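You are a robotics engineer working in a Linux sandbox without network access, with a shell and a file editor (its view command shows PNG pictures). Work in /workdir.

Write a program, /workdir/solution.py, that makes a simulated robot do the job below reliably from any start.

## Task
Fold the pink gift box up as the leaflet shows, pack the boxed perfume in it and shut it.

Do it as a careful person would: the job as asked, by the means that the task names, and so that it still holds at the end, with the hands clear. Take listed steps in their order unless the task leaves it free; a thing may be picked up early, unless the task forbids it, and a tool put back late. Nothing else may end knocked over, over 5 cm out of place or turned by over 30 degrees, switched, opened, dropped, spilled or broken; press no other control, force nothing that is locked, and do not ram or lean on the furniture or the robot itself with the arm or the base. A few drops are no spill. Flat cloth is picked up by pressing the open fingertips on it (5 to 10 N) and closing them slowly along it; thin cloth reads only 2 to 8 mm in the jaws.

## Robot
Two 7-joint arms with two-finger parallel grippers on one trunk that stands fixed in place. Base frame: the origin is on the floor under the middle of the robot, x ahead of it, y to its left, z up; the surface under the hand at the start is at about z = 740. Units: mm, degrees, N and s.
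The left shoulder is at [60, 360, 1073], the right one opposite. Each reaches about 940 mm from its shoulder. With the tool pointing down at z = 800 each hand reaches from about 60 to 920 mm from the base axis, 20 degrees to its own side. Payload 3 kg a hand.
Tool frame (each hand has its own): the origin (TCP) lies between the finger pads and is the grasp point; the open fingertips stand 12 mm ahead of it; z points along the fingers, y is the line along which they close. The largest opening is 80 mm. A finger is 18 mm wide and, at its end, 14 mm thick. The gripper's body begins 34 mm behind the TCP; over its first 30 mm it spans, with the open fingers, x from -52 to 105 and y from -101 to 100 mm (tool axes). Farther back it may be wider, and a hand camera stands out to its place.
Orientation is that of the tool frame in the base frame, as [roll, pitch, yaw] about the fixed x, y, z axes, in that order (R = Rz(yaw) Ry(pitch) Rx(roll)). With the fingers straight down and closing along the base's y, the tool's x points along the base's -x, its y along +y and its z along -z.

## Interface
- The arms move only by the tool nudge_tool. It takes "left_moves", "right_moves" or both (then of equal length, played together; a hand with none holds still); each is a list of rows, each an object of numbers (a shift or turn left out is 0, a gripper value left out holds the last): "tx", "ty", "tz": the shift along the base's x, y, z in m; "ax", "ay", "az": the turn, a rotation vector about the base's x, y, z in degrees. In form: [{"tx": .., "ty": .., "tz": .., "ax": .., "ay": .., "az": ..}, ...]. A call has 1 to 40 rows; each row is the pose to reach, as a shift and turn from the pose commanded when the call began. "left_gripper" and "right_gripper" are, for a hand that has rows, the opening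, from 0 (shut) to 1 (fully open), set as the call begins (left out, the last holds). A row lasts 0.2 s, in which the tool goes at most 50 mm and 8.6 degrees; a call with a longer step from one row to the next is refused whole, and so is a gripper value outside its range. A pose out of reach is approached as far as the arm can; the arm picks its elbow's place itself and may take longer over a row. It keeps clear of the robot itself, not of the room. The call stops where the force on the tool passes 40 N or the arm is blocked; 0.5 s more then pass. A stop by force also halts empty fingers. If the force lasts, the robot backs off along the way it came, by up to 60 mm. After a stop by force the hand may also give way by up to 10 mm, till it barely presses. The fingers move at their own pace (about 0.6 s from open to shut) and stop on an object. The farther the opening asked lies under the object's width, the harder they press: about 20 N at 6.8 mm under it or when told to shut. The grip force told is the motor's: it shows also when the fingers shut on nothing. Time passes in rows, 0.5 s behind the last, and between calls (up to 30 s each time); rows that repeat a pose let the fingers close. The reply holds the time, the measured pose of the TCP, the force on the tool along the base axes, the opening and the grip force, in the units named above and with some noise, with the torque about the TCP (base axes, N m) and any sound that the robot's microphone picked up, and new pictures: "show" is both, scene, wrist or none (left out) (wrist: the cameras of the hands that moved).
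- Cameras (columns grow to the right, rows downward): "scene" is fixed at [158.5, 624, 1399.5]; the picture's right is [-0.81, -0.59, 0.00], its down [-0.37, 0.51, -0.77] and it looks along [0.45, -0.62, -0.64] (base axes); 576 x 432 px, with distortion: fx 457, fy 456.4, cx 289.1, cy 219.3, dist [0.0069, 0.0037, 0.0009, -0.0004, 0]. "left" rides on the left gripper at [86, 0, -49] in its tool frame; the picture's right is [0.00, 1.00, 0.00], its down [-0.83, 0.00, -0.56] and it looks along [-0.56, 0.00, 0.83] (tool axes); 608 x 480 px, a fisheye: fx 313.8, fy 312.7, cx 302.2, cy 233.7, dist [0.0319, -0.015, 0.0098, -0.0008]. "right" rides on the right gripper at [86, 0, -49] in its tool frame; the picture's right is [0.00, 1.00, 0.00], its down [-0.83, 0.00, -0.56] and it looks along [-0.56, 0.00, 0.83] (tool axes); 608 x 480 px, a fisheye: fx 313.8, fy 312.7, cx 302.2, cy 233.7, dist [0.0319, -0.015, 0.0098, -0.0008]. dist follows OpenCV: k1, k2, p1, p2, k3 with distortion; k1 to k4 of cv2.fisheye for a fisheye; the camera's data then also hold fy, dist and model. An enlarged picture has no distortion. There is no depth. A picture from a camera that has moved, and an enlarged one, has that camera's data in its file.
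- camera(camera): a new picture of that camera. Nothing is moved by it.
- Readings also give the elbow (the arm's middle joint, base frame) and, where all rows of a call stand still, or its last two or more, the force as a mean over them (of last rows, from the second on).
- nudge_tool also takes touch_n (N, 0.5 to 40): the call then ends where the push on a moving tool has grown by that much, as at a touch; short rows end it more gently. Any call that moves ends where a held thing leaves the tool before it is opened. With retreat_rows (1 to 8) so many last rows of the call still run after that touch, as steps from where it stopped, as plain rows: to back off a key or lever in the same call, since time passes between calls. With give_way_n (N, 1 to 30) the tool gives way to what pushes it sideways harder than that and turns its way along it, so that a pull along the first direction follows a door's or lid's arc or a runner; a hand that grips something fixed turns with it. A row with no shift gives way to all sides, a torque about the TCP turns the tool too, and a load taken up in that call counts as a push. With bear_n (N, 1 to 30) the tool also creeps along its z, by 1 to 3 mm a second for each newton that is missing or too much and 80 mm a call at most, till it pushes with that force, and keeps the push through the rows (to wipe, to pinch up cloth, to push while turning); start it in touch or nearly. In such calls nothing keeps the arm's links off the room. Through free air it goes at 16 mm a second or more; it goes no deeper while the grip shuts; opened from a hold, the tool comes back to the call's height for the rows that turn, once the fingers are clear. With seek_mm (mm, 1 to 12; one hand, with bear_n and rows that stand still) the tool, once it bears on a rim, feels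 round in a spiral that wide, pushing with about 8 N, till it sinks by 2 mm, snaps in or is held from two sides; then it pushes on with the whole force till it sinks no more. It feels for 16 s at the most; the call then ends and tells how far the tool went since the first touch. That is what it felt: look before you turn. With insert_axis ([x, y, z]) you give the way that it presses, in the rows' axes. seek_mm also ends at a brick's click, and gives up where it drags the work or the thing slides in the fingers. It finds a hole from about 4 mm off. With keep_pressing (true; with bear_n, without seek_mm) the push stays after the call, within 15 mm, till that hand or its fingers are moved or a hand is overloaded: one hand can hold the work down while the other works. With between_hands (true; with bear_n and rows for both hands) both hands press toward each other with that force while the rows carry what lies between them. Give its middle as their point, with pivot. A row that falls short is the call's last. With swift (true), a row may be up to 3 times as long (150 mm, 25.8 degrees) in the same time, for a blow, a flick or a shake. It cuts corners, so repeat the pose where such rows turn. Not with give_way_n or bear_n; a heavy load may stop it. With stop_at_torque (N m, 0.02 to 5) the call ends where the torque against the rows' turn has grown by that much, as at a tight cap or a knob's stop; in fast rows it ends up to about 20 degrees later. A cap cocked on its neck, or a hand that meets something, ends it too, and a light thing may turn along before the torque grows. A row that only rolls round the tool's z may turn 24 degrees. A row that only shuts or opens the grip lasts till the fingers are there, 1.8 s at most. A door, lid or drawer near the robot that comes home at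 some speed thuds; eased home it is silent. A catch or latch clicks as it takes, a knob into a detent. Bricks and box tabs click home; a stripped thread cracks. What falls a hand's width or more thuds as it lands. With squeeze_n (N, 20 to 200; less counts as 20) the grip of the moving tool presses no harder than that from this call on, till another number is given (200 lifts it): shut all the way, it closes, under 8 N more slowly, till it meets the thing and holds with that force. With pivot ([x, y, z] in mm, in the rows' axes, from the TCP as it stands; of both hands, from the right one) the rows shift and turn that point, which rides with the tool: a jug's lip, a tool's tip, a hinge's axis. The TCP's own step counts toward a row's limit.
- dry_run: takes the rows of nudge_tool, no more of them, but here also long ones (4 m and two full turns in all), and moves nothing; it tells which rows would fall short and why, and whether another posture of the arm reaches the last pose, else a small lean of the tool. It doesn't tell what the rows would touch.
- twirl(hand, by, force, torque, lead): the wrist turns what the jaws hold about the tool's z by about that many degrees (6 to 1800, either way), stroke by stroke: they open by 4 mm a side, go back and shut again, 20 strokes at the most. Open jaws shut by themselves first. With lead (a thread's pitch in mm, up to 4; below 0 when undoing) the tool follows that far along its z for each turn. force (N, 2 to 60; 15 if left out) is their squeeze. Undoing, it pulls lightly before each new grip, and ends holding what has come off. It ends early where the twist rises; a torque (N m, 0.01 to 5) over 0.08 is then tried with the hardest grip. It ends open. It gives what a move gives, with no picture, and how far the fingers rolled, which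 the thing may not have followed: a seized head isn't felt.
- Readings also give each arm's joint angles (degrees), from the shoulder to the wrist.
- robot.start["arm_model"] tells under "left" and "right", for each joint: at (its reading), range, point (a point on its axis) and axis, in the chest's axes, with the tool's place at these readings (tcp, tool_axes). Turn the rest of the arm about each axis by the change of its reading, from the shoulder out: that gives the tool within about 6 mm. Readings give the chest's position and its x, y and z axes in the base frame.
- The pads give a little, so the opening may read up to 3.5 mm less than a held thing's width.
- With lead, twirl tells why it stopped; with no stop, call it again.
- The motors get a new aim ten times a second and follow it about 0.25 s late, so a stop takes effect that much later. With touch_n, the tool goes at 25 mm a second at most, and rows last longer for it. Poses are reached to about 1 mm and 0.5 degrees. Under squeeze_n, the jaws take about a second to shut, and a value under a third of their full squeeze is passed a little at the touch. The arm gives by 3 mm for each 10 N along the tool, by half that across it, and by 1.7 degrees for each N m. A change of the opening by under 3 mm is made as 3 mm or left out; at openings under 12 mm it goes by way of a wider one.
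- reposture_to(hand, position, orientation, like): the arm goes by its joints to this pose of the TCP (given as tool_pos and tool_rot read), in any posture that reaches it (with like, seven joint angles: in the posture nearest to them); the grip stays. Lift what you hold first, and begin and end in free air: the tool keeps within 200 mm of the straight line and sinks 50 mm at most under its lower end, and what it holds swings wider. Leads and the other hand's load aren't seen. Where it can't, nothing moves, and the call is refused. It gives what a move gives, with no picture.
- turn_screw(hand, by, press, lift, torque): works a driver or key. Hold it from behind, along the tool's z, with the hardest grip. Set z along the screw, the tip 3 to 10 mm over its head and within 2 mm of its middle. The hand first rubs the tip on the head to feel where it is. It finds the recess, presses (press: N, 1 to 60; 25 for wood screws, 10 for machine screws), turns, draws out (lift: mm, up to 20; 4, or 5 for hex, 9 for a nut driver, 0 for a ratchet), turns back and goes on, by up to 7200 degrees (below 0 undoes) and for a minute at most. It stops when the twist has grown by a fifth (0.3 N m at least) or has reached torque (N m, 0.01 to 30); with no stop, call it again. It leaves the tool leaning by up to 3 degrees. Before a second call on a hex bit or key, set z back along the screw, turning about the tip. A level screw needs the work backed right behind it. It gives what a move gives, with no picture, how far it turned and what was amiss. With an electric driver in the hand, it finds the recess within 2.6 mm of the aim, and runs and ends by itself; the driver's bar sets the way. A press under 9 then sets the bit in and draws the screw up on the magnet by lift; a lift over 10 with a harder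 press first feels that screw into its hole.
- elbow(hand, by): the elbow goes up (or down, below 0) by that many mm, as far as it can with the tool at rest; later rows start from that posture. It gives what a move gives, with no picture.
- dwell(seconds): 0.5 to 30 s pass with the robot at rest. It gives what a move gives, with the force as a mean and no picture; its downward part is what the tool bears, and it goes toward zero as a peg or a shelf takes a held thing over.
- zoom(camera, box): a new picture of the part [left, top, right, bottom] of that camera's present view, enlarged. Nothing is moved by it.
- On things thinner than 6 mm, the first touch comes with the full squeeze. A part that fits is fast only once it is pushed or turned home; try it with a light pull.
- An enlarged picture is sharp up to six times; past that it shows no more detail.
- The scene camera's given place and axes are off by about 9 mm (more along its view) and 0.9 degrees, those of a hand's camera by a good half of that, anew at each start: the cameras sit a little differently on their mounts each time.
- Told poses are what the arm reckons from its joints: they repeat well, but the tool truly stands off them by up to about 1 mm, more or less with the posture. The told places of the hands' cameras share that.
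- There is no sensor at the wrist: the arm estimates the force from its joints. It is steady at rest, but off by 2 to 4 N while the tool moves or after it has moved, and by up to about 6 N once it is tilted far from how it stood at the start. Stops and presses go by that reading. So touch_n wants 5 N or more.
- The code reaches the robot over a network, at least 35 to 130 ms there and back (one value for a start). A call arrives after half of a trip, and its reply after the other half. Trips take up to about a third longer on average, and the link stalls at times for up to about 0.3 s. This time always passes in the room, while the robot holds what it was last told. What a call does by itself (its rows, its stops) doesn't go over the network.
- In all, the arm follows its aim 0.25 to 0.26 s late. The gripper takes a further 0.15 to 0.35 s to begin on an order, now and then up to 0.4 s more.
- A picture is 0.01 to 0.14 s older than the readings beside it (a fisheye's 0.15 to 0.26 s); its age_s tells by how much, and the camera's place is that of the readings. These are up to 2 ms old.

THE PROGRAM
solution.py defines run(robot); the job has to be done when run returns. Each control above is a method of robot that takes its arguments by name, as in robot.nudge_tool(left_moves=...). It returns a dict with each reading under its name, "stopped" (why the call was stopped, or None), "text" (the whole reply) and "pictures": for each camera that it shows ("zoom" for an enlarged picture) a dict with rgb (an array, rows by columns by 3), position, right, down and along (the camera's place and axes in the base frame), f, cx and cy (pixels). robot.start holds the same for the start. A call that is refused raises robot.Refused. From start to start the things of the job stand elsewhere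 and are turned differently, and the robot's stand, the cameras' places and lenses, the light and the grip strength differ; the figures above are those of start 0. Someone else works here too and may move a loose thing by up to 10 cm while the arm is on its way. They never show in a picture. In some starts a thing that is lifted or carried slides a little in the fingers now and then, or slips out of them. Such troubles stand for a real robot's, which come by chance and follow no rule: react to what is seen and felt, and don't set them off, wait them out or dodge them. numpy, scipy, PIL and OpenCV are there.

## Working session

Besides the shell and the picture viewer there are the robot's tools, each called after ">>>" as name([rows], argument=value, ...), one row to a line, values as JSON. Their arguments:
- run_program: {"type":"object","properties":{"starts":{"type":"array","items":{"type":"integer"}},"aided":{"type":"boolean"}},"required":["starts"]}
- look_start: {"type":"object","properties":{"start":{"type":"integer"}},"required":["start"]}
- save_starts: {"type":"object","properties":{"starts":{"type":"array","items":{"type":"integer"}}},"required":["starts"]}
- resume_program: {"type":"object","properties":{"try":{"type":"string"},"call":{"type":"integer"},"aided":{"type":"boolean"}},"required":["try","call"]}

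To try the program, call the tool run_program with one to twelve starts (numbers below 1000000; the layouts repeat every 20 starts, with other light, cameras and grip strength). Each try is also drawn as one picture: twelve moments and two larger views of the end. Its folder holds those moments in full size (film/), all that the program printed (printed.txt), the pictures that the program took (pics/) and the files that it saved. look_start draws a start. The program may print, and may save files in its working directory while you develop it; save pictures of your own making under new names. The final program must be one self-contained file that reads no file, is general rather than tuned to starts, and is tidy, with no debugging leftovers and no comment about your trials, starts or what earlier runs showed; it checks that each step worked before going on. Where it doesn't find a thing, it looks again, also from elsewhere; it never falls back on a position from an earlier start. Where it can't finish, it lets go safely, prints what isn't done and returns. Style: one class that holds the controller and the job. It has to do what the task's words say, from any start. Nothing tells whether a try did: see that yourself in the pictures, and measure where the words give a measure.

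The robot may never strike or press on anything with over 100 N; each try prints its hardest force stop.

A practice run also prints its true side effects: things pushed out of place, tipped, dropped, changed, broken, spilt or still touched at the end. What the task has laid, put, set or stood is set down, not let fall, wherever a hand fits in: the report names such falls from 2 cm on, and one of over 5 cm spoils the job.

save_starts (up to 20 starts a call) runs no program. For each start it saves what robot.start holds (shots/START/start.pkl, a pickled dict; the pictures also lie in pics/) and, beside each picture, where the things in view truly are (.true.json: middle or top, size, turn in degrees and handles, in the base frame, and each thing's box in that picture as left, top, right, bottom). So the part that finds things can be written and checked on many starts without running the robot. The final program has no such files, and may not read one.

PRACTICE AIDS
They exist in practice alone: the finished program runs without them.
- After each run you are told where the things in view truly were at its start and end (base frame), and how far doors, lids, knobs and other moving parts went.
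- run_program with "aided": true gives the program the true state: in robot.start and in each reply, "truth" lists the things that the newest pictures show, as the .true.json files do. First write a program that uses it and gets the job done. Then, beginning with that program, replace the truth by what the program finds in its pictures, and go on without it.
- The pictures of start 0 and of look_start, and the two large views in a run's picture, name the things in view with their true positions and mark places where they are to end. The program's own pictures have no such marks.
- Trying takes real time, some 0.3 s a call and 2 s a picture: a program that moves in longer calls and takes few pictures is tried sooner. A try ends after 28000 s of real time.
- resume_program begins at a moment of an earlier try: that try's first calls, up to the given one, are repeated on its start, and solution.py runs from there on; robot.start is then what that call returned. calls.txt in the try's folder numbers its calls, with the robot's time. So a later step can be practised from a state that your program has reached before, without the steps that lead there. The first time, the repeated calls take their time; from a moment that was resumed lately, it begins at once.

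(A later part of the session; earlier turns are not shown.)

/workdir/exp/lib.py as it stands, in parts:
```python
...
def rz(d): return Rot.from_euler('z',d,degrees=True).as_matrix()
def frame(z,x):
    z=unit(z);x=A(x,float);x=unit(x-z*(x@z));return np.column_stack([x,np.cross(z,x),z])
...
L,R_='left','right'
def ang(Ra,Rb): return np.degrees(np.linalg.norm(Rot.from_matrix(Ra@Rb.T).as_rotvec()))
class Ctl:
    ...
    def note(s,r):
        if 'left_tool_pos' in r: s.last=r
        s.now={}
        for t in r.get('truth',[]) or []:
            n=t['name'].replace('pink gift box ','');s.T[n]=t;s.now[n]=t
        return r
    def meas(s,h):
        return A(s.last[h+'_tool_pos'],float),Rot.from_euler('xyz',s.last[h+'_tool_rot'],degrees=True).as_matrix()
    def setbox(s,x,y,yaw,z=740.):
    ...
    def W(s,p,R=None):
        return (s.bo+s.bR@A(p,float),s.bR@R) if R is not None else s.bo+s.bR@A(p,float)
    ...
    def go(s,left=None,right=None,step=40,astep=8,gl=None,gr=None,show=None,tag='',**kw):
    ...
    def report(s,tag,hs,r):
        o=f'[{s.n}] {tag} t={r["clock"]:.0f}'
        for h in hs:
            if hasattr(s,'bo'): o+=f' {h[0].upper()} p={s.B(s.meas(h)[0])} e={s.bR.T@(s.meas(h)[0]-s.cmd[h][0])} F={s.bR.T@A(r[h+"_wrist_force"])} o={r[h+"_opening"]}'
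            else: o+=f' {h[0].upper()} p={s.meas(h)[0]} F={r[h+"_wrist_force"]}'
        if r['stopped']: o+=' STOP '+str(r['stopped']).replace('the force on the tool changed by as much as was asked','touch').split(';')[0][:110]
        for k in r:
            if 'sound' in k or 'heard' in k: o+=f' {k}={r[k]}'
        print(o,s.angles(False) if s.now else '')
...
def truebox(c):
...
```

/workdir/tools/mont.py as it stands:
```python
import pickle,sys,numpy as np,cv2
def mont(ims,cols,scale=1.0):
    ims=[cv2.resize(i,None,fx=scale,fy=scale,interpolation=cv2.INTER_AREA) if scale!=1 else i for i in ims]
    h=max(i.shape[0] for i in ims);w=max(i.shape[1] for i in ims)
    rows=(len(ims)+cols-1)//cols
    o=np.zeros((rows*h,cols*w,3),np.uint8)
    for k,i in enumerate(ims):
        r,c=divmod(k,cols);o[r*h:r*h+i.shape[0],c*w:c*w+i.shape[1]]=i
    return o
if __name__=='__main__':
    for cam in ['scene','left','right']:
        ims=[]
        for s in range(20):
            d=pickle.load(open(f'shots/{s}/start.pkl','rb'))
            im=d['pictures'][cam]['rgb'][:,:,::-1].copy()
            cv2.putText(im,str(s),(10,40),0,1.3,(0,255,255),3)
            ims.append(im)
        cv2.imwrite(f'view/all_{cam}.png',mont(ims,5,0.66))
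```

View /workdir/view/a.png

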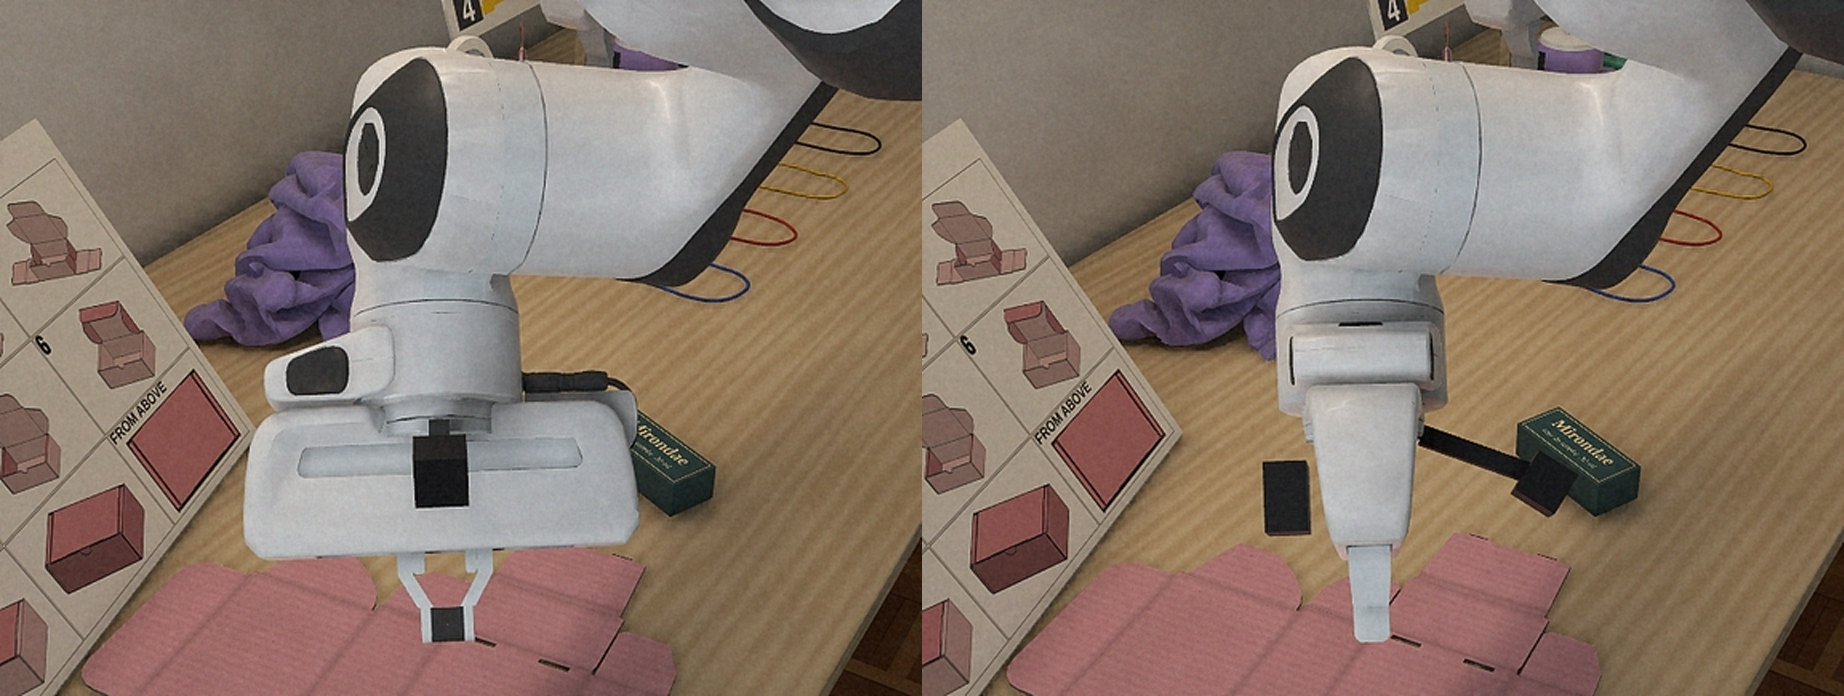

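```bash
cd /workdir; mkdir -p sim; cat > sim/model.py <<'E'
"""My own rough model of the blank, hands and arms (from measurements), for offline planning."""
import numpy as np, pickle, cv2
from scipy.spatial import ConvexHull
from scipy.spatial.transform import Rotation as Rot
A=np.array
T=3.0
def rect(x0,x1,y0,y1): return [(x0,y0),(x1,y0),(x1,y1),(x0,y1)]
def mir(p,sx=1,sy=1): return [(x*sx,y*sy) for x,y in p]
EAR=[(85,57),(131,57),(135,61),(135,94),(110,107.5),(85,109.5)]
WING=[(77,114.5),(87,116),(97,122),(107,133),(116,146),(124,160),(124,194),(77,210)]
TUCK=[(-72,216.6),(72,216.6),(72,247),(70,256),(63,264),(52,268),(-52,268),(-63,264),(-70,256),(-72,247)]
# name: parent, pivot, axis, polygons, crease length
PAN={'base':(None,(0,0),None,[rect(-78.5,78.5,-54,54)]+[mir(r,s) for s in(1,-1) for r in (rect(83.6,88,-54,54),rect(78.5,83.6,-17,17),rect(78.5,83.6,39.5,54),rect(78.5,83.6,-54,-39.5))],0),
 'front wall':('base',(0,-54),(-1,0,0),[rect(-85,-11,-112,-54),rect(11,85,-112,-54),rect(-11,11,-101,-54)],170),
 'back wall':('base',(0,54),(1,0,0),[rect(-85,85,54,111.9)],170),
 'lid':('back wall',(0,111.9),(1,0,0),[rect(-77,77,111.9,216.6)],154),
 'tuck flap':('lid',(0,216.6),(1,0,0),[TUCK],144)}
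for n,s in (('left',-1),('right',1)):
    ax=(0,-s,0)
    PAN[n+' front ear']=('front wall',(85*s,-83),ax,[mir(EAR,s,-1)],52)
    PAN[n+' back ear']=('back wall',(85*s,83),ax,[mir(EAR,s)],52)
    PAN[n+' outer wall']=('base',(88.3*s,0),ax,[mir(rect(88.3,146.3,-55,55),s)],108)
    PAN[n+' wall top']=(n+' outer wall',(146.3*s,0),ax,[mir(rect(146.3,153.05,-51,51),s)],102)
    PAN[n+' inner wall']=(n+' wall top',(153.05*s,0),ax,[mir([(153.05,-51),(209,-48),(209,48),(153.05,51)],s)],102)
    PAN[n+' lid wing']=('lid',(77*s,163),ax,[mir(WING,s)],95)
def prism(p,z0=-T/2,z1=T/2): return A([(x,y,z) for x,y in p for z in (z0,z1)],float)
def box(x0,x1,y0,y1,z0,z1): return prism(rect(x0,x1,y0,y1),z0,z1)
def cyl(r,z0,z1,n=12): return prism([(r*np.cos(a),r*np.sin(a)) for a in np.arange(n)*2*np.pi/n],z0,z1)
def caps(a,b,r):
    d=A([(np.cos(u)*np.cos(v),np.sin(u)*np.cos(v),np.sin(v)) for u in np.arange(8)*np.pi/4 for v in (-1.1,-0.4,0.4,1.1)])*r*1.05
    return np.vstack([d+a,d+b])
def roty(d): return Rot.from_euler('y',d,degrees=True).as_matrix()
HAND={'body':np.vstack([box(-16,16,-94,94,-34,-35),box(-20,20,-101,100,-44,-45),box(-25,25,-101,100,-90,-107)]),
      'housing':box(-52,-29,-14,14,-44,-83),
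      'camera':box(-13,13,-14,14,-22,3)@roty(-34).T+A([86,0,-49]),
      'stalk':np.vstack([box(24,26,-6,6,-90,-101),box(80,82,-6,6,-70,-81)]),
      'flange':cyl(32,-90,-113),'link7':cyl(45,-113,-170),'pilot':box(-34,34,30,96,-113,-152),'cable':box(-12,12,-101,-40,-100,-126)}
FINGER={'pad':box(-8.7,8.7,0,9,-6.5,12),
        'tip':np.vstack([box(-8.75,8.75,9,13.5,-6.5,9),box(-6,6,9,13.3,11.9,12)]),
        'shank':np.vstack([box(-8.75,8.75,6,14,-6.4,-6.5),box(-10.5,10.5,17,26,-24,-24.1)]),
        'root':box(-10.5,10.5,11,26,-24,-34)}
def panel_frames(ang):
    """rigid map (R,t) of each panel's flat coordinates into the box frame (z from the table)."""
    out={'base':(np.eye(3),A([0,0,T/2]))}
    def get(n):
        if n not in out:
            par,pv,ax,_,_=PAN[n];Rp,tp=get(par);r=Rot.from_rotvec(A(ax)*np.radians(ang.get(n,0))).as_matrix();p=A([*pv,0.])
            out[n]=(Rp@r,tp+Rp@(p-r@p))
        return out[n]
    for n in PAN: get(n)
    return out
class Arm:
    def __init__(s,m,chest=(0,0,1073)):
        s.at=A(m['at']);s.rng=A(m['range']);s.pt=A(m['point'])+chest;s.ax=A(m['axis']);s.ax/=np.linalg.norm(s.ax,axis=1)[:,None]
        s.tcp=A(m['tcp'])+chest;u,_,v=np.linalg.svd(A(m['tool_axes']).T);s.R=u@v
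    def fk(s,q):
        R=np.eye(3);t=np.zeros(3);P=[];X=[];rs=Rot.from_rotvec(s.ax*np.radians(q-s.at)[:,None]).as_matrix()
        for i in range(7):
            P.append(R@s.pt[i]+t);X.append(R@s.ax[i]);t=t+R@(s.pt[i]-rs[i]@s.pt[i]);R=R@rs[i]
        return R@s.tcp+t,R@s.R,A(P),A(X)
    def ik(s,q,p,R,it=30):
        q=A(q,float).copy();lo,hi=s.rng.T
        for k in range(it):
            p0,R0,P,X=s.fk(q);e=np.r_[(p-p0)/300,Rot.from_matrix(R@R0.T).as_rotvec()]
            J=np.vstack([np.cross(X,p0-P).T/300,X.T]);Ji=J.T@np.linalg.inv(J@J.T+1e-4*np.eye(6))
            g=np.radians(np.clip(lo+25-q,0,None)-np.clip(q-hi+25,0,None))*0.15;g[2]-=0.01*np.radians(q[2])
            dq=Ji@e+(np.eye(7)-Ji@J)@g*(k<it-4)
            q=np.clip(q+np.degrees(dq)*min(1,0.3/(np.abs(dq).max()+1e-9)),lo,hi)
            if np.linalg.norm(e)<3e-4 and np.abs(dq).max()<2e-3: break
        p0,R0,_,_=s.fk(q)
        return q,np.linalg.norm(p-p0),np.degrees(np.linalg.norm(Rot.from_matrix(R@R0.T).as_rotvec()))
    def capsules(s,q):
        p,R,P,X=s.fk(q);z=R[:,2];w=P[5];el=P[3];f=(w-el)/np.linalg.norm(w-el)
        return [(P[0],P[2],65),(el-X[3]*30,el+X[3]*30,62),(el,el+f*170,60),(el+f*170,w,42),(w-X[5]*45,w+X[5]*45,50),(w,p-z*207,52),(p-z*160,p-z*255,46)]
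def render(solids,eye,at,size=(640,480),f=900):
    w,h=size;eye=A(eye,float);a=A(at)-eye;a=a/np.linalg.norm(a);r=np.cross(a,[0,0,1.]) if abs(a[2])<0.9999 else A([1.,0,0]);r/=np.linalg.norm(r);d=np.cross(a,r)
    C=np.stack([r,d,a]);img=np.full((h,w,3),235,np.uint8);zb=np.zeros((h,w),np.float32);idb=np.zeros((h,w),np.int32);light=A([0.3,-0.5,0.8])
    for k,(V,col) in enumerate(solids):
        H=ConvexHull(V);Q=(V-eye)@C.T
        if Q[:,2].min()<20: continue
        uv=Q[:,:2]/Q[:,2:]*f+[w/2,h/2]
        for tri,eq in zip(H.simplices,H.equations):
            if eq[:3]@eye+eq[3]<=0: continue
            p=uv[tri];x0,y0=np.maximum(np.floor(p.min(0)).astype(int),0);x1,y1=np.minimum(np.ceil(p.max(0)).astype(int)+1,[w,h])
            if x1<=x0 or y1<=y0: continue
            m=np.zeros((y1-y0,x1-x0),np.uint8);cv2.fillConvexPoly(m,np.round((p-[x0,y0])*8).astype(np.int32),1,shift=3)
            n=C@eq[:3];dd=-(eq[:3]@eye+eq[3])
            iz=(n[0]*(np.arange(x0,x1)[None]-w/2)/f+n[1]*(np.arange(y0,y1)[:,None]-h/2)/f+n[2])/dd
            iz=np.clip(iz,1/Q[tri,2].max(),1/Q[tri,2].min())
            mm=(m>0)&(iz>zb[y0:y1,x0:x1]);zb[y0:y1,x0:x1][mm]=iz[mm]
            img[y0:y1,x0:x1][mm]=np.clip(A(col)*(0.72+0.3*eq[:3]@light),0,255);idb[y0:y1,x0:x1][mm]=hash(tuple(col))%100000+1
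    e=np.zeros((h,w),bool);e[1:]|=idb[1:]!=idb[:-1];e[:,1:]|=idb[:,1:]!=idb[:,:-1];img[e]=img[e]//2
    return img
def blank_solids(ang,R=np.eye(3),o=np.zeros(3)):
    out=[]
    for i,(n,(Rp,tp)) in enumerate(panel_frames(ang).items()):
        for p in PAN[n][3]: out.append(((prism(p)@Rp.T+tp)@R.T+o,(170+i,150,250-i)))
    return out
def hand_solids(p,R,g,col):
    out=[(V@R.T+p,(60,60,60+i) if n in('housing','camera','stalk') else tuple(c-i for c in col)) for i,(n,V) in enumerate(HAND.items())]
    for s in (1,-1):
        for n,V in FINGER.items(): out.append((((V+[0,g/2,0])*[1,s,1])@R.T+p,(40,40,40) if n=='pad' else (200,200,190)))
    return out
def segdist(a,b,c,d):
    t=np.linspace(0,1,12)[:,None];P=a+(b-a)*t;e=d-c;u=np.clip((P-c)@e/(e@e+1e-9),0,1)[:,None]
    return np.linalg.norm(P-c-u*e,axis=1).min()
E
cat > sim/mock.py <<'E'
import mujoco, numpy as np, pickle, json, sys, cv2, os
sys.path.insert(0,'/workdir/sim');sys.path.insert(0,'/workdir/tools')
from model import *
from mont import mont
class Refused(Exception): pass
PAR=dict(k=0.33/170,yld=16.5,hard=0.15,fric=0.004/170,mu_card=0.5,mu_table=0.4,mu_pad=1.0,mu_finger=1.0,dens=0.45,lo=-30,hi=175)
def vs(V): return ' '.join(f'{v:.6f}' for v in (A(V)/1000).ravel())
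def build(P,perf):
    assets=[];cnt=[0]
    def geom(V,attr):
        V=A(V,float);lo,hi=V.min(0),V.max(0)
        if len(V)==8 and all(np.all((np.abs(v-lo)<1e-6)|(np.abs(v-hi)<1e-6)) for v in V): return f'<geom type="box" pos="{vs((lo+hi)/2)}" size="{vs((hi-lo)/2)}" {attr}/>'
        cnt[0]+=1;assets.append(f'<mesh name="m{cnt[0]}" vertex="{vs(V)}"/>');return f'<geom type="mesh" mesh="m{cnt[0]}" {attr}/>'
    def body(n):
        par,pv,ax,polys,ln=PAN[n];p=A([*pv,0.]);pp=A([*PAN[par][1],0.]) if par else p
        s=f'<body name="{n}" pos="{vs(p-pp)}">'
        s+=f'<joint name="{n}" axis="{ax[0]} {ax[1]} 0" stiffness="{P["k"]*ln}" damping="{P["k"]*ln*0.02}" armature="1e-5" frictionloss="{P["fric"]*ln}" range="{P["lo"]} {P["hi"]}"/>' if par else '<freejoint name="base"/>'
        for q in polys: s+=geom(prism(q)-p,f'density="{P["dens"]/0.003}" friction="{P["mu_card"]}" contype="1" conaffinity="1"')
        return s+''.join(body(c) for c in PAN if PAN[c][0]==n)+'</body>'
    hands='';act=''
    for h,bit in (('left',2),('right',4)):
        at=f'contype="{bit}" conaffinity="{1+(6-bit)}" priority="2" mass="0"'
        hands+=f'<body name="{h}_t" mocap="true"><site name="{h}_t"/></body><body name="{h}" gravcomp="1"><joint type="free" name="{h}" damping="0"/><inertial pos="0 0 0" mass="2" diaginertia="0.02 0.02 0.02"/><site name="{h}"/>'
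        for n,V in HAND.items(): hands+=geom(V,at+f' name="{h} {n}" friction="0.5"')
        for sg in (1,-1):
            hands+=f'<body name="{h}{sg}" gravcomp="1"><inertial pos="0 0 0" mass="0.3" diaginertia="1e-4 1e-4 1e-4"/><joint type="slide" name="{h}{sg}" axis="0 {sg} 0" damping="60"/>'
            for n,V in FINGER.items(): hands+=geom((V*[1,sg,1]),at+f' name="{h} {n}{sg}" friction="{P["mu_pad"] if n=="pad" else P["mu_finger"]}"')
            hands+='</body>'
        hands+='</body>'
        for i in range(6):
            g=[0]*6;g[i]=1;kp,kv=(3500,150) if i<3 else (34,1.5)
            act+=f'<position site="{h}" refsite="{h}_t" gear="{" ".join(map(str,g))}" kp="{kp}" kv="{kv}"/>'
        act+=f'<position name="g{h}" joint="{h}1" kp="12000" forcerange="-40 40"/>'
    b=body('base')
    eq=''.join(f'<joint joint1="{h}1" joint2="{h}-1" solref="0.004 1" solimp="0.99 0.999 0.001"/>' for h in ('left','right'))
    return f'''<mujoco><option timestep="0.001" integrator="implicitfast" cone="elliptic" impratio="10"/><default><geom solref="0.003 1" solimp="0.98 0.999 0.0005"/></default><asset>{"".join(assets)}</asset><worldbody>
<geom name="table" type="plane" size="2 2 1" pos="0 0 0.74" friction="{P["mu_table"]}" priority="1" contype="1" conaffinity="1"/>{b}
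<body name="perfume" pos="{vs(perf[:3])}" euler="0 0 {perf[3]}"><freejoint/><geom type="box" size="0.0525 0.0225 0.016" mass="0.1" friction="0.5"/></body>{hands}</worldbody><equality>{eq}</equality><actuator>{act}</actuator></mujoco>'''
def wxyz(R): q=Rot.from_matrix(R).as_quat();return np.r_[q[3],q[:3]]
class Mock:
    Refused=Refused
    def __init__(s,start=0,pose=None,ang=None,**par):
        s.P=P={**PAR,**par};st=pickle.load(open(f'/workdir/shots/{start}/start.pkl','rb'));s.st=st
        pose=pose or json.load(open('/workdir/tools/poses.json'))[str(start)]
        pf=[t for c in ('scene','left','right') for t in json.load(open(f'/workdir/shots/{start}/pics/000_{c}.true.json'))['things'] if t['name']=='boxed perfume'][0]
        s.m=m=mujoco.MjModel.from_xml_string(build(P,[*pf['centre'],pf['yaw']]));s.d=d=mujoco.MjData(m)
        d.joint('base').qpos[:]=[pose[0]/1000,pose[1]/1000,0.7415,*wxyz(Rot.from_euler('z',pose[2],degrees=True).as_matrix())]
        s.names=[n for n in PAN if n!='base'];s.qi=A([m.joint(n).qposadr[0] for n in s.names]);s.peak=np.zeros(len(s.names))
        for n,a in (ang or {}).items(): d.joint(n).qpos[0]=m.qpos_spring[m.joint(n).qposadr[0]]=np.radians(a)
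        s.cmd={};s.g={};s.gcur={};s.keep={};s.arm={};s.q={};s.sq={};s.lag={}
        for h in ('left','right'):
            s.cmd[h]=(A(st[h+'_tool_pos']),Rot.from_euler('xyz',st[h+'_tool_rot'],degrees=True).as_matrix());s.g[h]=s.gcur[h]=80.
            d.joint(h).qpos[:]=[*s.cmd[h][0]/1000,*wxyz(s.cmd[h][1])];d.joint(h+'1').qpos[0]=d.joint(h+'-1').qpos[0]=0.04
            s.arm[h]=Arm(st['arm_model'][h]);s.q[h]=A(st[h+'_joint angles']);s.aim(h,*s.cmd[h])
        s.frames=[];s.warn={};s.ncall=0;s.film=False;s.armcheck=True;s.verbose=True
        s.run(0.1);s.start={**st,**s.reply(None)}
    def aim(s,h,p,R):
        i=s.m.body(h+'_t').mocapid[0];s.d.mocap_pos[i]=p/1000;s.d.mocap_quat[i]=wxyz(R)
    def pose(s,h): b=s.d.body(h);return b.xpos*1000,b.xmat.reshape(3,3).copy()
    def force(s,h):
        f=np.zeros(3);c6=np.zeros(6);root=s.m.body(h).id;d=s.d
        if not d.ncon: return f
        r=s.m.body_rootid[s.m.geom_bodyid[d.contact.geom]]==root
        for i in np.nonzero(r.any(1))[0]:
            mujoco.mj_contactForce(s.m,d,i,c6);f+=(d.contact.frame[i].reshape(3,3).T@c6[:3])*(1 if r[i,1] else -1)
        return f
    def run(s,t):
        m,d,P=s.m,s.d,s.P
        for _ in range(max(1,int(round(t/0.01)))):
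            for h in s.g:
                s.gcur[h]+=np.clip(s.g[h]-s.gcur[h],-1.4,1.4);d.actuator('g'+h).ctrl[0]=s.gcur[h]/2000
            mujoco.mj_step(m,d,10)
            q=d.qpos[s.qi];s.peak=np.maximum(s.peak,np.abs(q));y=np.radians(P['yld'])+P['hard']*np.maximum(s.peak-np.radians(P['yld']),0)
            m.qpos_spring[s.qi]=np.clip(m.qpos_spring[s.qi],q-y,q+y)
    def watch(s):
        m,d=s.m,s.d
        for g in d.contact.geom:
            n=[m.geom(i).name or m.body(m.geom_bodyid[i]).name for i in g]
            hb=[x.split(' ')[0] in('left','right') and x.split(' ')[1] in HAND for x in n]
            both=all(m.geom_contype[i]>1 for i in g)
            if any(hb) or both: s.warn.setdefault('touch '+' / '.join(n),'')
    def arms(s):
        if not s.armcheck: return
        for h in s.q:
            q,e,ea=s.arm[h].ik(s.q[h],*s.pose(h));s.q[h]=q;mg=np.minimum(q-s.arm[h].rng[:,0],s.arm[h].rng[:,1]-q)
            if e>2 or ea>1: s.warn[h+' unreachable']=f'{e:.0f} {ea:.0f} {q.round()}'
            elif mg.min()<4: s.warn[h+' near limit']=f'{q.round()}'
        C={h:s.arm[h].capsules(s.q[h]) for h in s.q}
        for h in s.q:
            p,R=s.pose(h);C[h]=C[h]+[(p+R@[0,-76,-66],p+R@[0,76,-66],30),(p+R@[0,60,-132],p+R@[0,0,-135],38),(p+R@[90,0,-57],p+R@[30,0,-92],17),(p+R@[-40,0,-56],p+R@[-40,0,-72],16)]
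        dm,i,j=min((segdist(a,b,c,e)-r-t,i,j) for i,(a,b,r) in enumerate(C['left']) for j,(c,e,t) in enumerate(C['right']))
        if dm<25 and dm<s.warn.get('arms close',(99,))[0]: s.warn['arms close']=(round(dm),i,j)
        for h in s.q:
            lo=min(min(a[2],b[2])-r for a,b,r in C[h][:7])-740
            if lo<25: s.warn[h+' arm low']=round(lo)
    def nudge_tool(s,left_moves=None,right_moves=None,left_gripper=None,right_gripper=None,show=None,touch_n=None,bear_n=None,insert_axis=None,keep_pressing=False,squeeze_n=None,swift=False,**kw):
        assert not kw,kw
        rows={h:r for h,r in (('left',left_moves),('right',right_moves)) if r};n=len(next(iter(rows.values())));assert 1<=n<=40 and all(len(r)==n for r in rows.values())
        path={}
        for h,g in (('left',left_gripper),('right',right_gripper)):
            if h in rows:
                if g is not None: s.g[h]=g*80
                s.keep.pop(h,None);p0,R0=s.cmd[h]
                path[h]=[(p0,R0)]+[(p0+1000*A([r.get(k,0) for k in('tx','ty','tz')]),Rot.from_rotvec([r.get(k,0) for k in('ax','ay','az')],degrees=True).as_matrix()@R0) for r in rows[h]]
                for a,b in zip(path[h],path[h][1:]):
                    if np.linalg.norm(a[0]-b[0])>50.01 or np.linalg.norm(Rot.from_matrix(b[1]@a[1].T).as_rotvec(degrees=True))>8.61: raise Refused('row too long')
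                if squeeze_n: s.m.actuator('g'+h).forcerange[:]=[-2*min(squeeze_n,70),2*min(squeeze_n,70)]
            elif h not in s.keep and np.linalg.norm(s.force(h))>3: s.cmd[h]=s.pose(h);s.aim(h,*s.cmd[h])
        f0={h:s.force(h) for h in rows};stop=None;off={h:np.zeros(3) for h in rows}
        def creep(h,ax,fn,dt): return ax*np.clip((fn+s.force(h)@ax)*2.0,-16,16)*dt
        def tick(dt):
            for h,(ax,fn) in s.keep.items(): s.cmd[h]=(s.cmd[h][0]+creep(h,ax,fn,dt),s.cmd[h][1]);s.aim(h,*s.cmd[h])
            s.run(dt)
        for i in range(n+(2 if bear_n else 0)):
            i0,i1=min(i,n),min(i+1,n)
            k=10 if not touch_n else max(10,int(max(np.linalg.norm(path[h][i1][0]-path[h][i0][0]) for h in rows)/25/0.02))
            for j in range(1,k+1):
                for h in rows:
                    a,b=path[h][i0],path[h][i1]
                    if bear_n: off[h]+=creep(h,A(insert_axis,float)/np.linalg.norm(insert_axis) if insert_axis is not None else a[1][:,2],bear_n,0.02)
                    s.cmd[h]=(a[0]+(b[0]-a[0])*j/k+off[h],Rot.from_rotvec(Rot.from_matrix(b[1]@a[1].T).as_rotvec()*j/k).as_matrix()@a[1]);s.aim(h,*s.cmd[h])
                tick(0.02)
                if j%2==0:
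                    for h in s.cmd:
                        f=s.force(h)
                        if np.linalg.norm(f)>40: stop=f'stopped in row {i+1} ({h} hand): the force on the tool passed its limit at 40 N';s.keep={}
                        elif touch_n and h in rows and np.linalg.norm(f-f0[h])>touch_n: stop=f'stopped in row {i+1} ({h} hand): the force on the tool changed by as much as was asked'
                if stop: break
            s.watch();s.arms()
            if s.film: s.snap(f'{s.ncall+1}.{i+1}')
            if stop: break
        if stop:
            for h in rows: s.cmd[h]=s.pose(h);s.aim(h,*s.cmd[h])
        elif keep_pressing:
            for h in rows: s.keep[h]=(A(insert_axis,float)/np.linalg.norm(insert_axis) if insert_axis is not None else s.cmd[h][1][:,2],bear_n)
        for _ in range(15): tick(0.02)
        s.d.time+=0.3
        return s.reply(stop)
    def angles(s): return dict(zip(s.names,np.degrees(s.d.qpos[s.qi])))
    def state(s):
        p,R=s.pose('base');return dict(ang=s.angles(),R=R,o=p-R@[0,0,T/2],hands={h:(*s.pose(h),s.d.joint(h+'1').qpos[0]*2000) for h in s.g},q=dict(s.q),perf=s.pose('perfume'))
    def snap(s,tag): s.frames.append((tag,s.state()))
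    def reply(s,stop):
        r={'stopped':stop,'clock':s.d.time,'text':'','pictures':{}};s.ncall+=1
        for h in s.g:
            p,R=s.pose(h);r[h+'_tool_pos']=list(p);r[h+'_tool_rot']=list(Rot.from_matrix(R).as_euler('xyz',degrees=True));r[h+'_wrist_force']=r[h+'_mean force']=list(s.force(h))
            r[h+'_opening']=round(s.d.joint(h+'1').qpos[0]*2000,1);r[h+'_joint angles']=list(s.q[h]);r[h+'_grasp_force']=abs(s.d.actuator('g'+h).force[0])/2
        p,R=s.pose('base');yaw=np.degrees(np.arctan2(R[1,0],R[0,0]))
        tr=[dict(name='pink gift box',centre=list(p),yaw=yaw,tilt=round(np.degrees(np.arccos(min(1,R[2,2])))))]
        for n,a in s.angles().items(): tr.append(dict(name='pink gift box '+n,now=a,pivot=list(s.d.body(n).xpos*1000)))
        p,R=s.pose('perfume');tr.append(dict(name='boxed perfume',centre=list(p),yaw=np.degrees(np.arctan2(R[1,0],R[0,0]))));r['truth']=tr
        if s.warn and s.verbose: print('    !!',s.warn)
        s.warn={}
        if not s.film: s.snap(str(s.ncall-1))
        return r
    def dwell(s,seconds): s.run(min(seconds,1));return s.reply(None)
    def camera(s,camera): return s.reply(None)
    def zoom(s,camera,box): return s.reply(None)
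    def save(s,f): pickle.dump(({k:getattr(s,k) for k in('cmd','g','gcur','keep','q','peak')},s.d.qpos.copy(),s.m.qpos_spring.copy(),s.d.time),open(f,'wb'))
    def load(s,f):
        a,q,sp,t=pickle.load(open(f,'rb'));s.__dict__.update(a);s.d.qpos[:]=q;s.m.qpos_spring[:]=sp;s.d.time=t
        for h in s.g: s.aim(h,*s.cmd[h])
        s.run(0.1);s.frames=[];s.ncall=0;s.start={**s.st,**s.reply(None)}
def draw(st,arm,az=-60,el=25,dist=800,size=(480,400),f=900,at=(0,0,50),arms=True):
    yaw=np.arctan2(st['R'][1,0],st['R'][0,0]);Rb=Rot.from_euler('z',yaw).as_matrix();o=A([*st['o'][:2],740])
    S=blank_solids(st['ang'],st['R'],st['o'])
    for h,col in (('left',(250,200,160)),('right',(170,240,190))):
        S+=hand_solids(*st['hands'][h],col)
        if arms: S+=[(caps(*c),tuple(x-20-i for x in col)) for i,c in enumerate(arm[h].capsules(st['q'][h])) if i>1]
    if 'perf' in st: S.append((box(-52.5,52.5,-22.5,22.5,-16,16)@st['perf'][1].T+st['perf'][0],(60,90,20)))
    S=[((V-o)@Rb,c) for V,c in S]+[(box(-330,330,-200,330,-5,-0.1),(150,200,220))]
    a,e=np.radians([az,el]);return render(S,A(at)+dist*A([np.cos(a)*np.cos(e),np.sin(a)*np.cos(e),np.sin(e)]),at,size,f)
def sheet(frames,arm,out,views=({},),cols=4,**kw):
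    ims=[]
    for tag,st in frames:
        for v in views:
            im=draw(st,arm,**{**kw,**v});cv2.putText(im,str(tag),(5,20),0,0.6,(0,0,200),2);ims.append(im)
    cv2.imwrite(out,mont(ims,cols))
E
cat > exp/e8.py <<'E'
def run(robot):
    c=Ctl(robot);truebox(c);W=c.W;go=c.go
    def at(p,R,loc): return W(A(p,float)-R@A(loc,float),R)
    def lean(a,dx,dy): return frame([-dx*np.sin(np.radians(a)),-dy*np.sin(np.radians(a)),-np.cos(np.radians(a))],[-dx,-dy,0])
    Rr=lean(40,0,1);lo=[-9,0,12];hi=[9,0,12]
    up=lambda h,z:(c.cmd[h][0]+A([0,0,z]),c.cmd[h][1])
    go(left=up(L,120),right=up(R_,120),gl=0,gr=70,tag='up')
    Rl=lean(45,0,-1);X=-45
    go(left=[(c.cmd[L][0],rz(-90)@c.cmd[L][1]),at([X,-135,100],Rl,hi)],right=at([20,40,100],Rr,lo),tag='turn')
    go(left=[at([X,-125,z],Rl,lo) for z in (30,8,2,1)],right=[at([20,40,z],Rr,lo) for z in (30,12,7,6)],tag='down')
    go(right=[c.cmd[R_]]*6,bear_n=15,insert_axis=[0,0,-1],keep_pressing=True,tag='hold');truebox(c)
    def arc(a,r=42): t=np.radians(a);return at([X,-54-r*np.cos(t)-1.5*np.sin(t),max(13.5,1.5+r*np.sin(t))],Rl,hi)
    a=20
    for top in (50,75,100,125,150):
        go(left=[arc(b) for b in np.linspace(a,top,(top-a)//15+2)],step=15,tag=f'fold {top}')
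        a=max(20,top-65)
        go(left=[arc(b) for b in np.linspace(top,a,5)],step=20,tag='off')
    c.dwell(6)
E
cat > sim/go.py <<'E'
import sys,time;sys.path.insert(0,'/workdir/sim')
from mock import *
def code(*files):
    g={};exec(compile(''.join(open('/workdir/'+f).read() for f in files),'sol','exec'),g);return g
E
python3 - <<'E'
import sys;sys.path.insert(0,'/workdir/sim')
from go import *
t=time.time();m=Mock(0,pose=[555,150,-88],ang={'front wall':16})
code('exp/lib.py','exp/e8.py')['run'](m);print(time.time()-t)
sheet([m.frames[i] for i in (4,7,11,13)],m.arm,'view/a.png',views=({},dict(az=180,el=10)));print(time.time()-t)
E
```

```text
[1] up t=1 L p=[-135.7  -79.6  355.1] e=[-0.  0. -0.] F=[0. 0. 0.] o=0.0 R p=[338.9  62.6 460.9] e=[ 0. -0. -0.] F=[0. 0. 0.] o=70.0 | F=16 | [555, 150, 741] -88 0
    !! {'right unreachable': '45 2 [ 33.  86.  23.  10.   0. 116.  40.]'}
    !! {'right unreachable': '45 2 [ 33.  86.  23.  10.   0. 116.  40.]'}
[3] turn t=8 L p=[ -45.  -149.8  102.1] e=[-0.  0.  0.] F=[0. 0. 0.] o=-0.0 R p=[ 20.   40.8 115. ] e=[ 0. -0. -0.] F=[0. 0. 0.] o=70.0 | F=16 | [554, 150, 741] -88 0
    !! {'right unreachable': '52 2 [ 33.  93.  21.  10.   0. 110.  37.]'}
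[4] down t=9 L p=[ -45.  -127.1   15.8] e=[-0.  0.  0.] F=[0. 0. 0.] o=0.0 R p=[20.  40.8 21. ] e=[ 0. -0.  0.] F=[0. 0. 0.] o=70.0 | F=16 | [554, 150, 741] -88 0
    !! {'right unreachable': '53 2 [ 33.  93.  21.  10.   0. 109.  37.]'}
[5] hold t=11 R p=[20.  40.8 17.8] e=[0. 0. 0.] F=[ 0.  0. 15.] o=70.0 | F=16 | [554, 149, 741] -88 0
    !! {'right unreachable': '53 2 [ 33.  93.  21.  10.   0. 109.  37.]'}
[6] fold 50 t=13 L p=[-45.1 -97.9  35.5] e=[-0.1 -0.9 -0.3] F=[-0.3 -3.1 -1. ] o=0.0 | F=47 B=1 | [555, 150, 742] -88 1
    !! {'right unreachable': '53 2 [ 33.  93.  21.  10.   0. 109.  37.]'}
[7] off t=14 L p=[ -45.  -108.9   18. ] e=[-0.  -0.1 -0. ] F=[-0.  -0.4 -0. ] o=0.0 | F=28 | [555, 150, 741] -88 0
    !! {'right unreachable': '53 2 [ 33.  93.  21.  10.   0. 109.  37.]'}
[8] fold 75 t=16 L p=[-45.1 -82.1  44. ] e=[-0.1 -1.  -0.2] F=[-0.4 -3.3 -0.8] o=0.0 | F=73 | [555, 150, 741] -88 0
    !! {'right unreachable': '53 2 [ 33.  93.  21.  10.   0. 109.  37.]'}
[9] off t=18 L p=[ -45.  -108.8   18. ] e=[0. 0. 0.] F=[0. 0. 0.] o=0.0 | F=48 | [555, 150, 741] -88 0
    !! {'right unreachable': '53 2 [ 33.  93.  21.  10.   0. 109.  37.]'}
[10] fold 100 t=20 L p=[-45.  -64.   46.1] e=[-0.  -1.   1.1] F=[-0.1 -3.5  3.9] o=-0.0 | F=98 | [555, 150, 741] -88 0
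    !! {'right unreachable': '53 2 [ 33.  93.  21.  10.   0. 109.  37.]'}
[11] off t=21 L p=[ -45.  -104.1   27.7] e=[0. 0. 0.] F=[0. 0. 0.] o=0.0 | F=69 | [555, 150, 741] -88 0
    !! {'right unreachable': '53 2 [ 33.  93.  21.  10.   0. 109.  37.]'}
[12] fold 125 t=24 L p=[-45.  -46.5  39.6] e=[-0.  -0.5  1.6] F=[-0.  -1.7  5.6] o=0.0 | F=124 | [555, 150, 741] -88 0
    !! {'right unreachable': '53 2 [ 33.  93.  21.  10.   0. 109.  37.]'}
[13] off t=25 L p=[-45.  -91.1  40. ] e=[0. 0. 0.] F=[0. 0. 0.] o=0.0 | F=91 | [555, 150, 741] -88 0
    !! {'right unreachable': '53 2 [ 33.  93.  21.  10.   0. 109.  37.]'}
  OFF left [-4.5 -0.1  8.9] 0.4087570706402993 
[14] fold 150 t=27 L p=[-45.1 -37.7  33.6] e=[-0.1 -4.5  8.9] F=[ -0.3 -15.7  31.3] o=-0.1 | F=135 lfe=-12 rfe=-12 | [558, 149, 741] -89 0
    !! {'right unreachable': '53 2 [ 33.  93.  21.  10.   0. 109.  37.]'}
[15] off t=29 L p=[-45.  -74.   45.5] e=[-0.  0. -0.] F=[0. 0. 0.] o=-0.0 | F=101 | [558, 149, 741] -89 0
[16] dwell t=30 L p=[-45.  -74.   45.5] e=[ 0. -0. -0.] F=[0. 0. 0.] o=0.0 R p=[20.1 41.3 17.8] e=[0.1 0.5 0. ] F=[ 0.5  1.7 15. ] o=70.0 | F=101 | [558, 149, 741] -89 0
5.973186016082764
6.381915092468262
```

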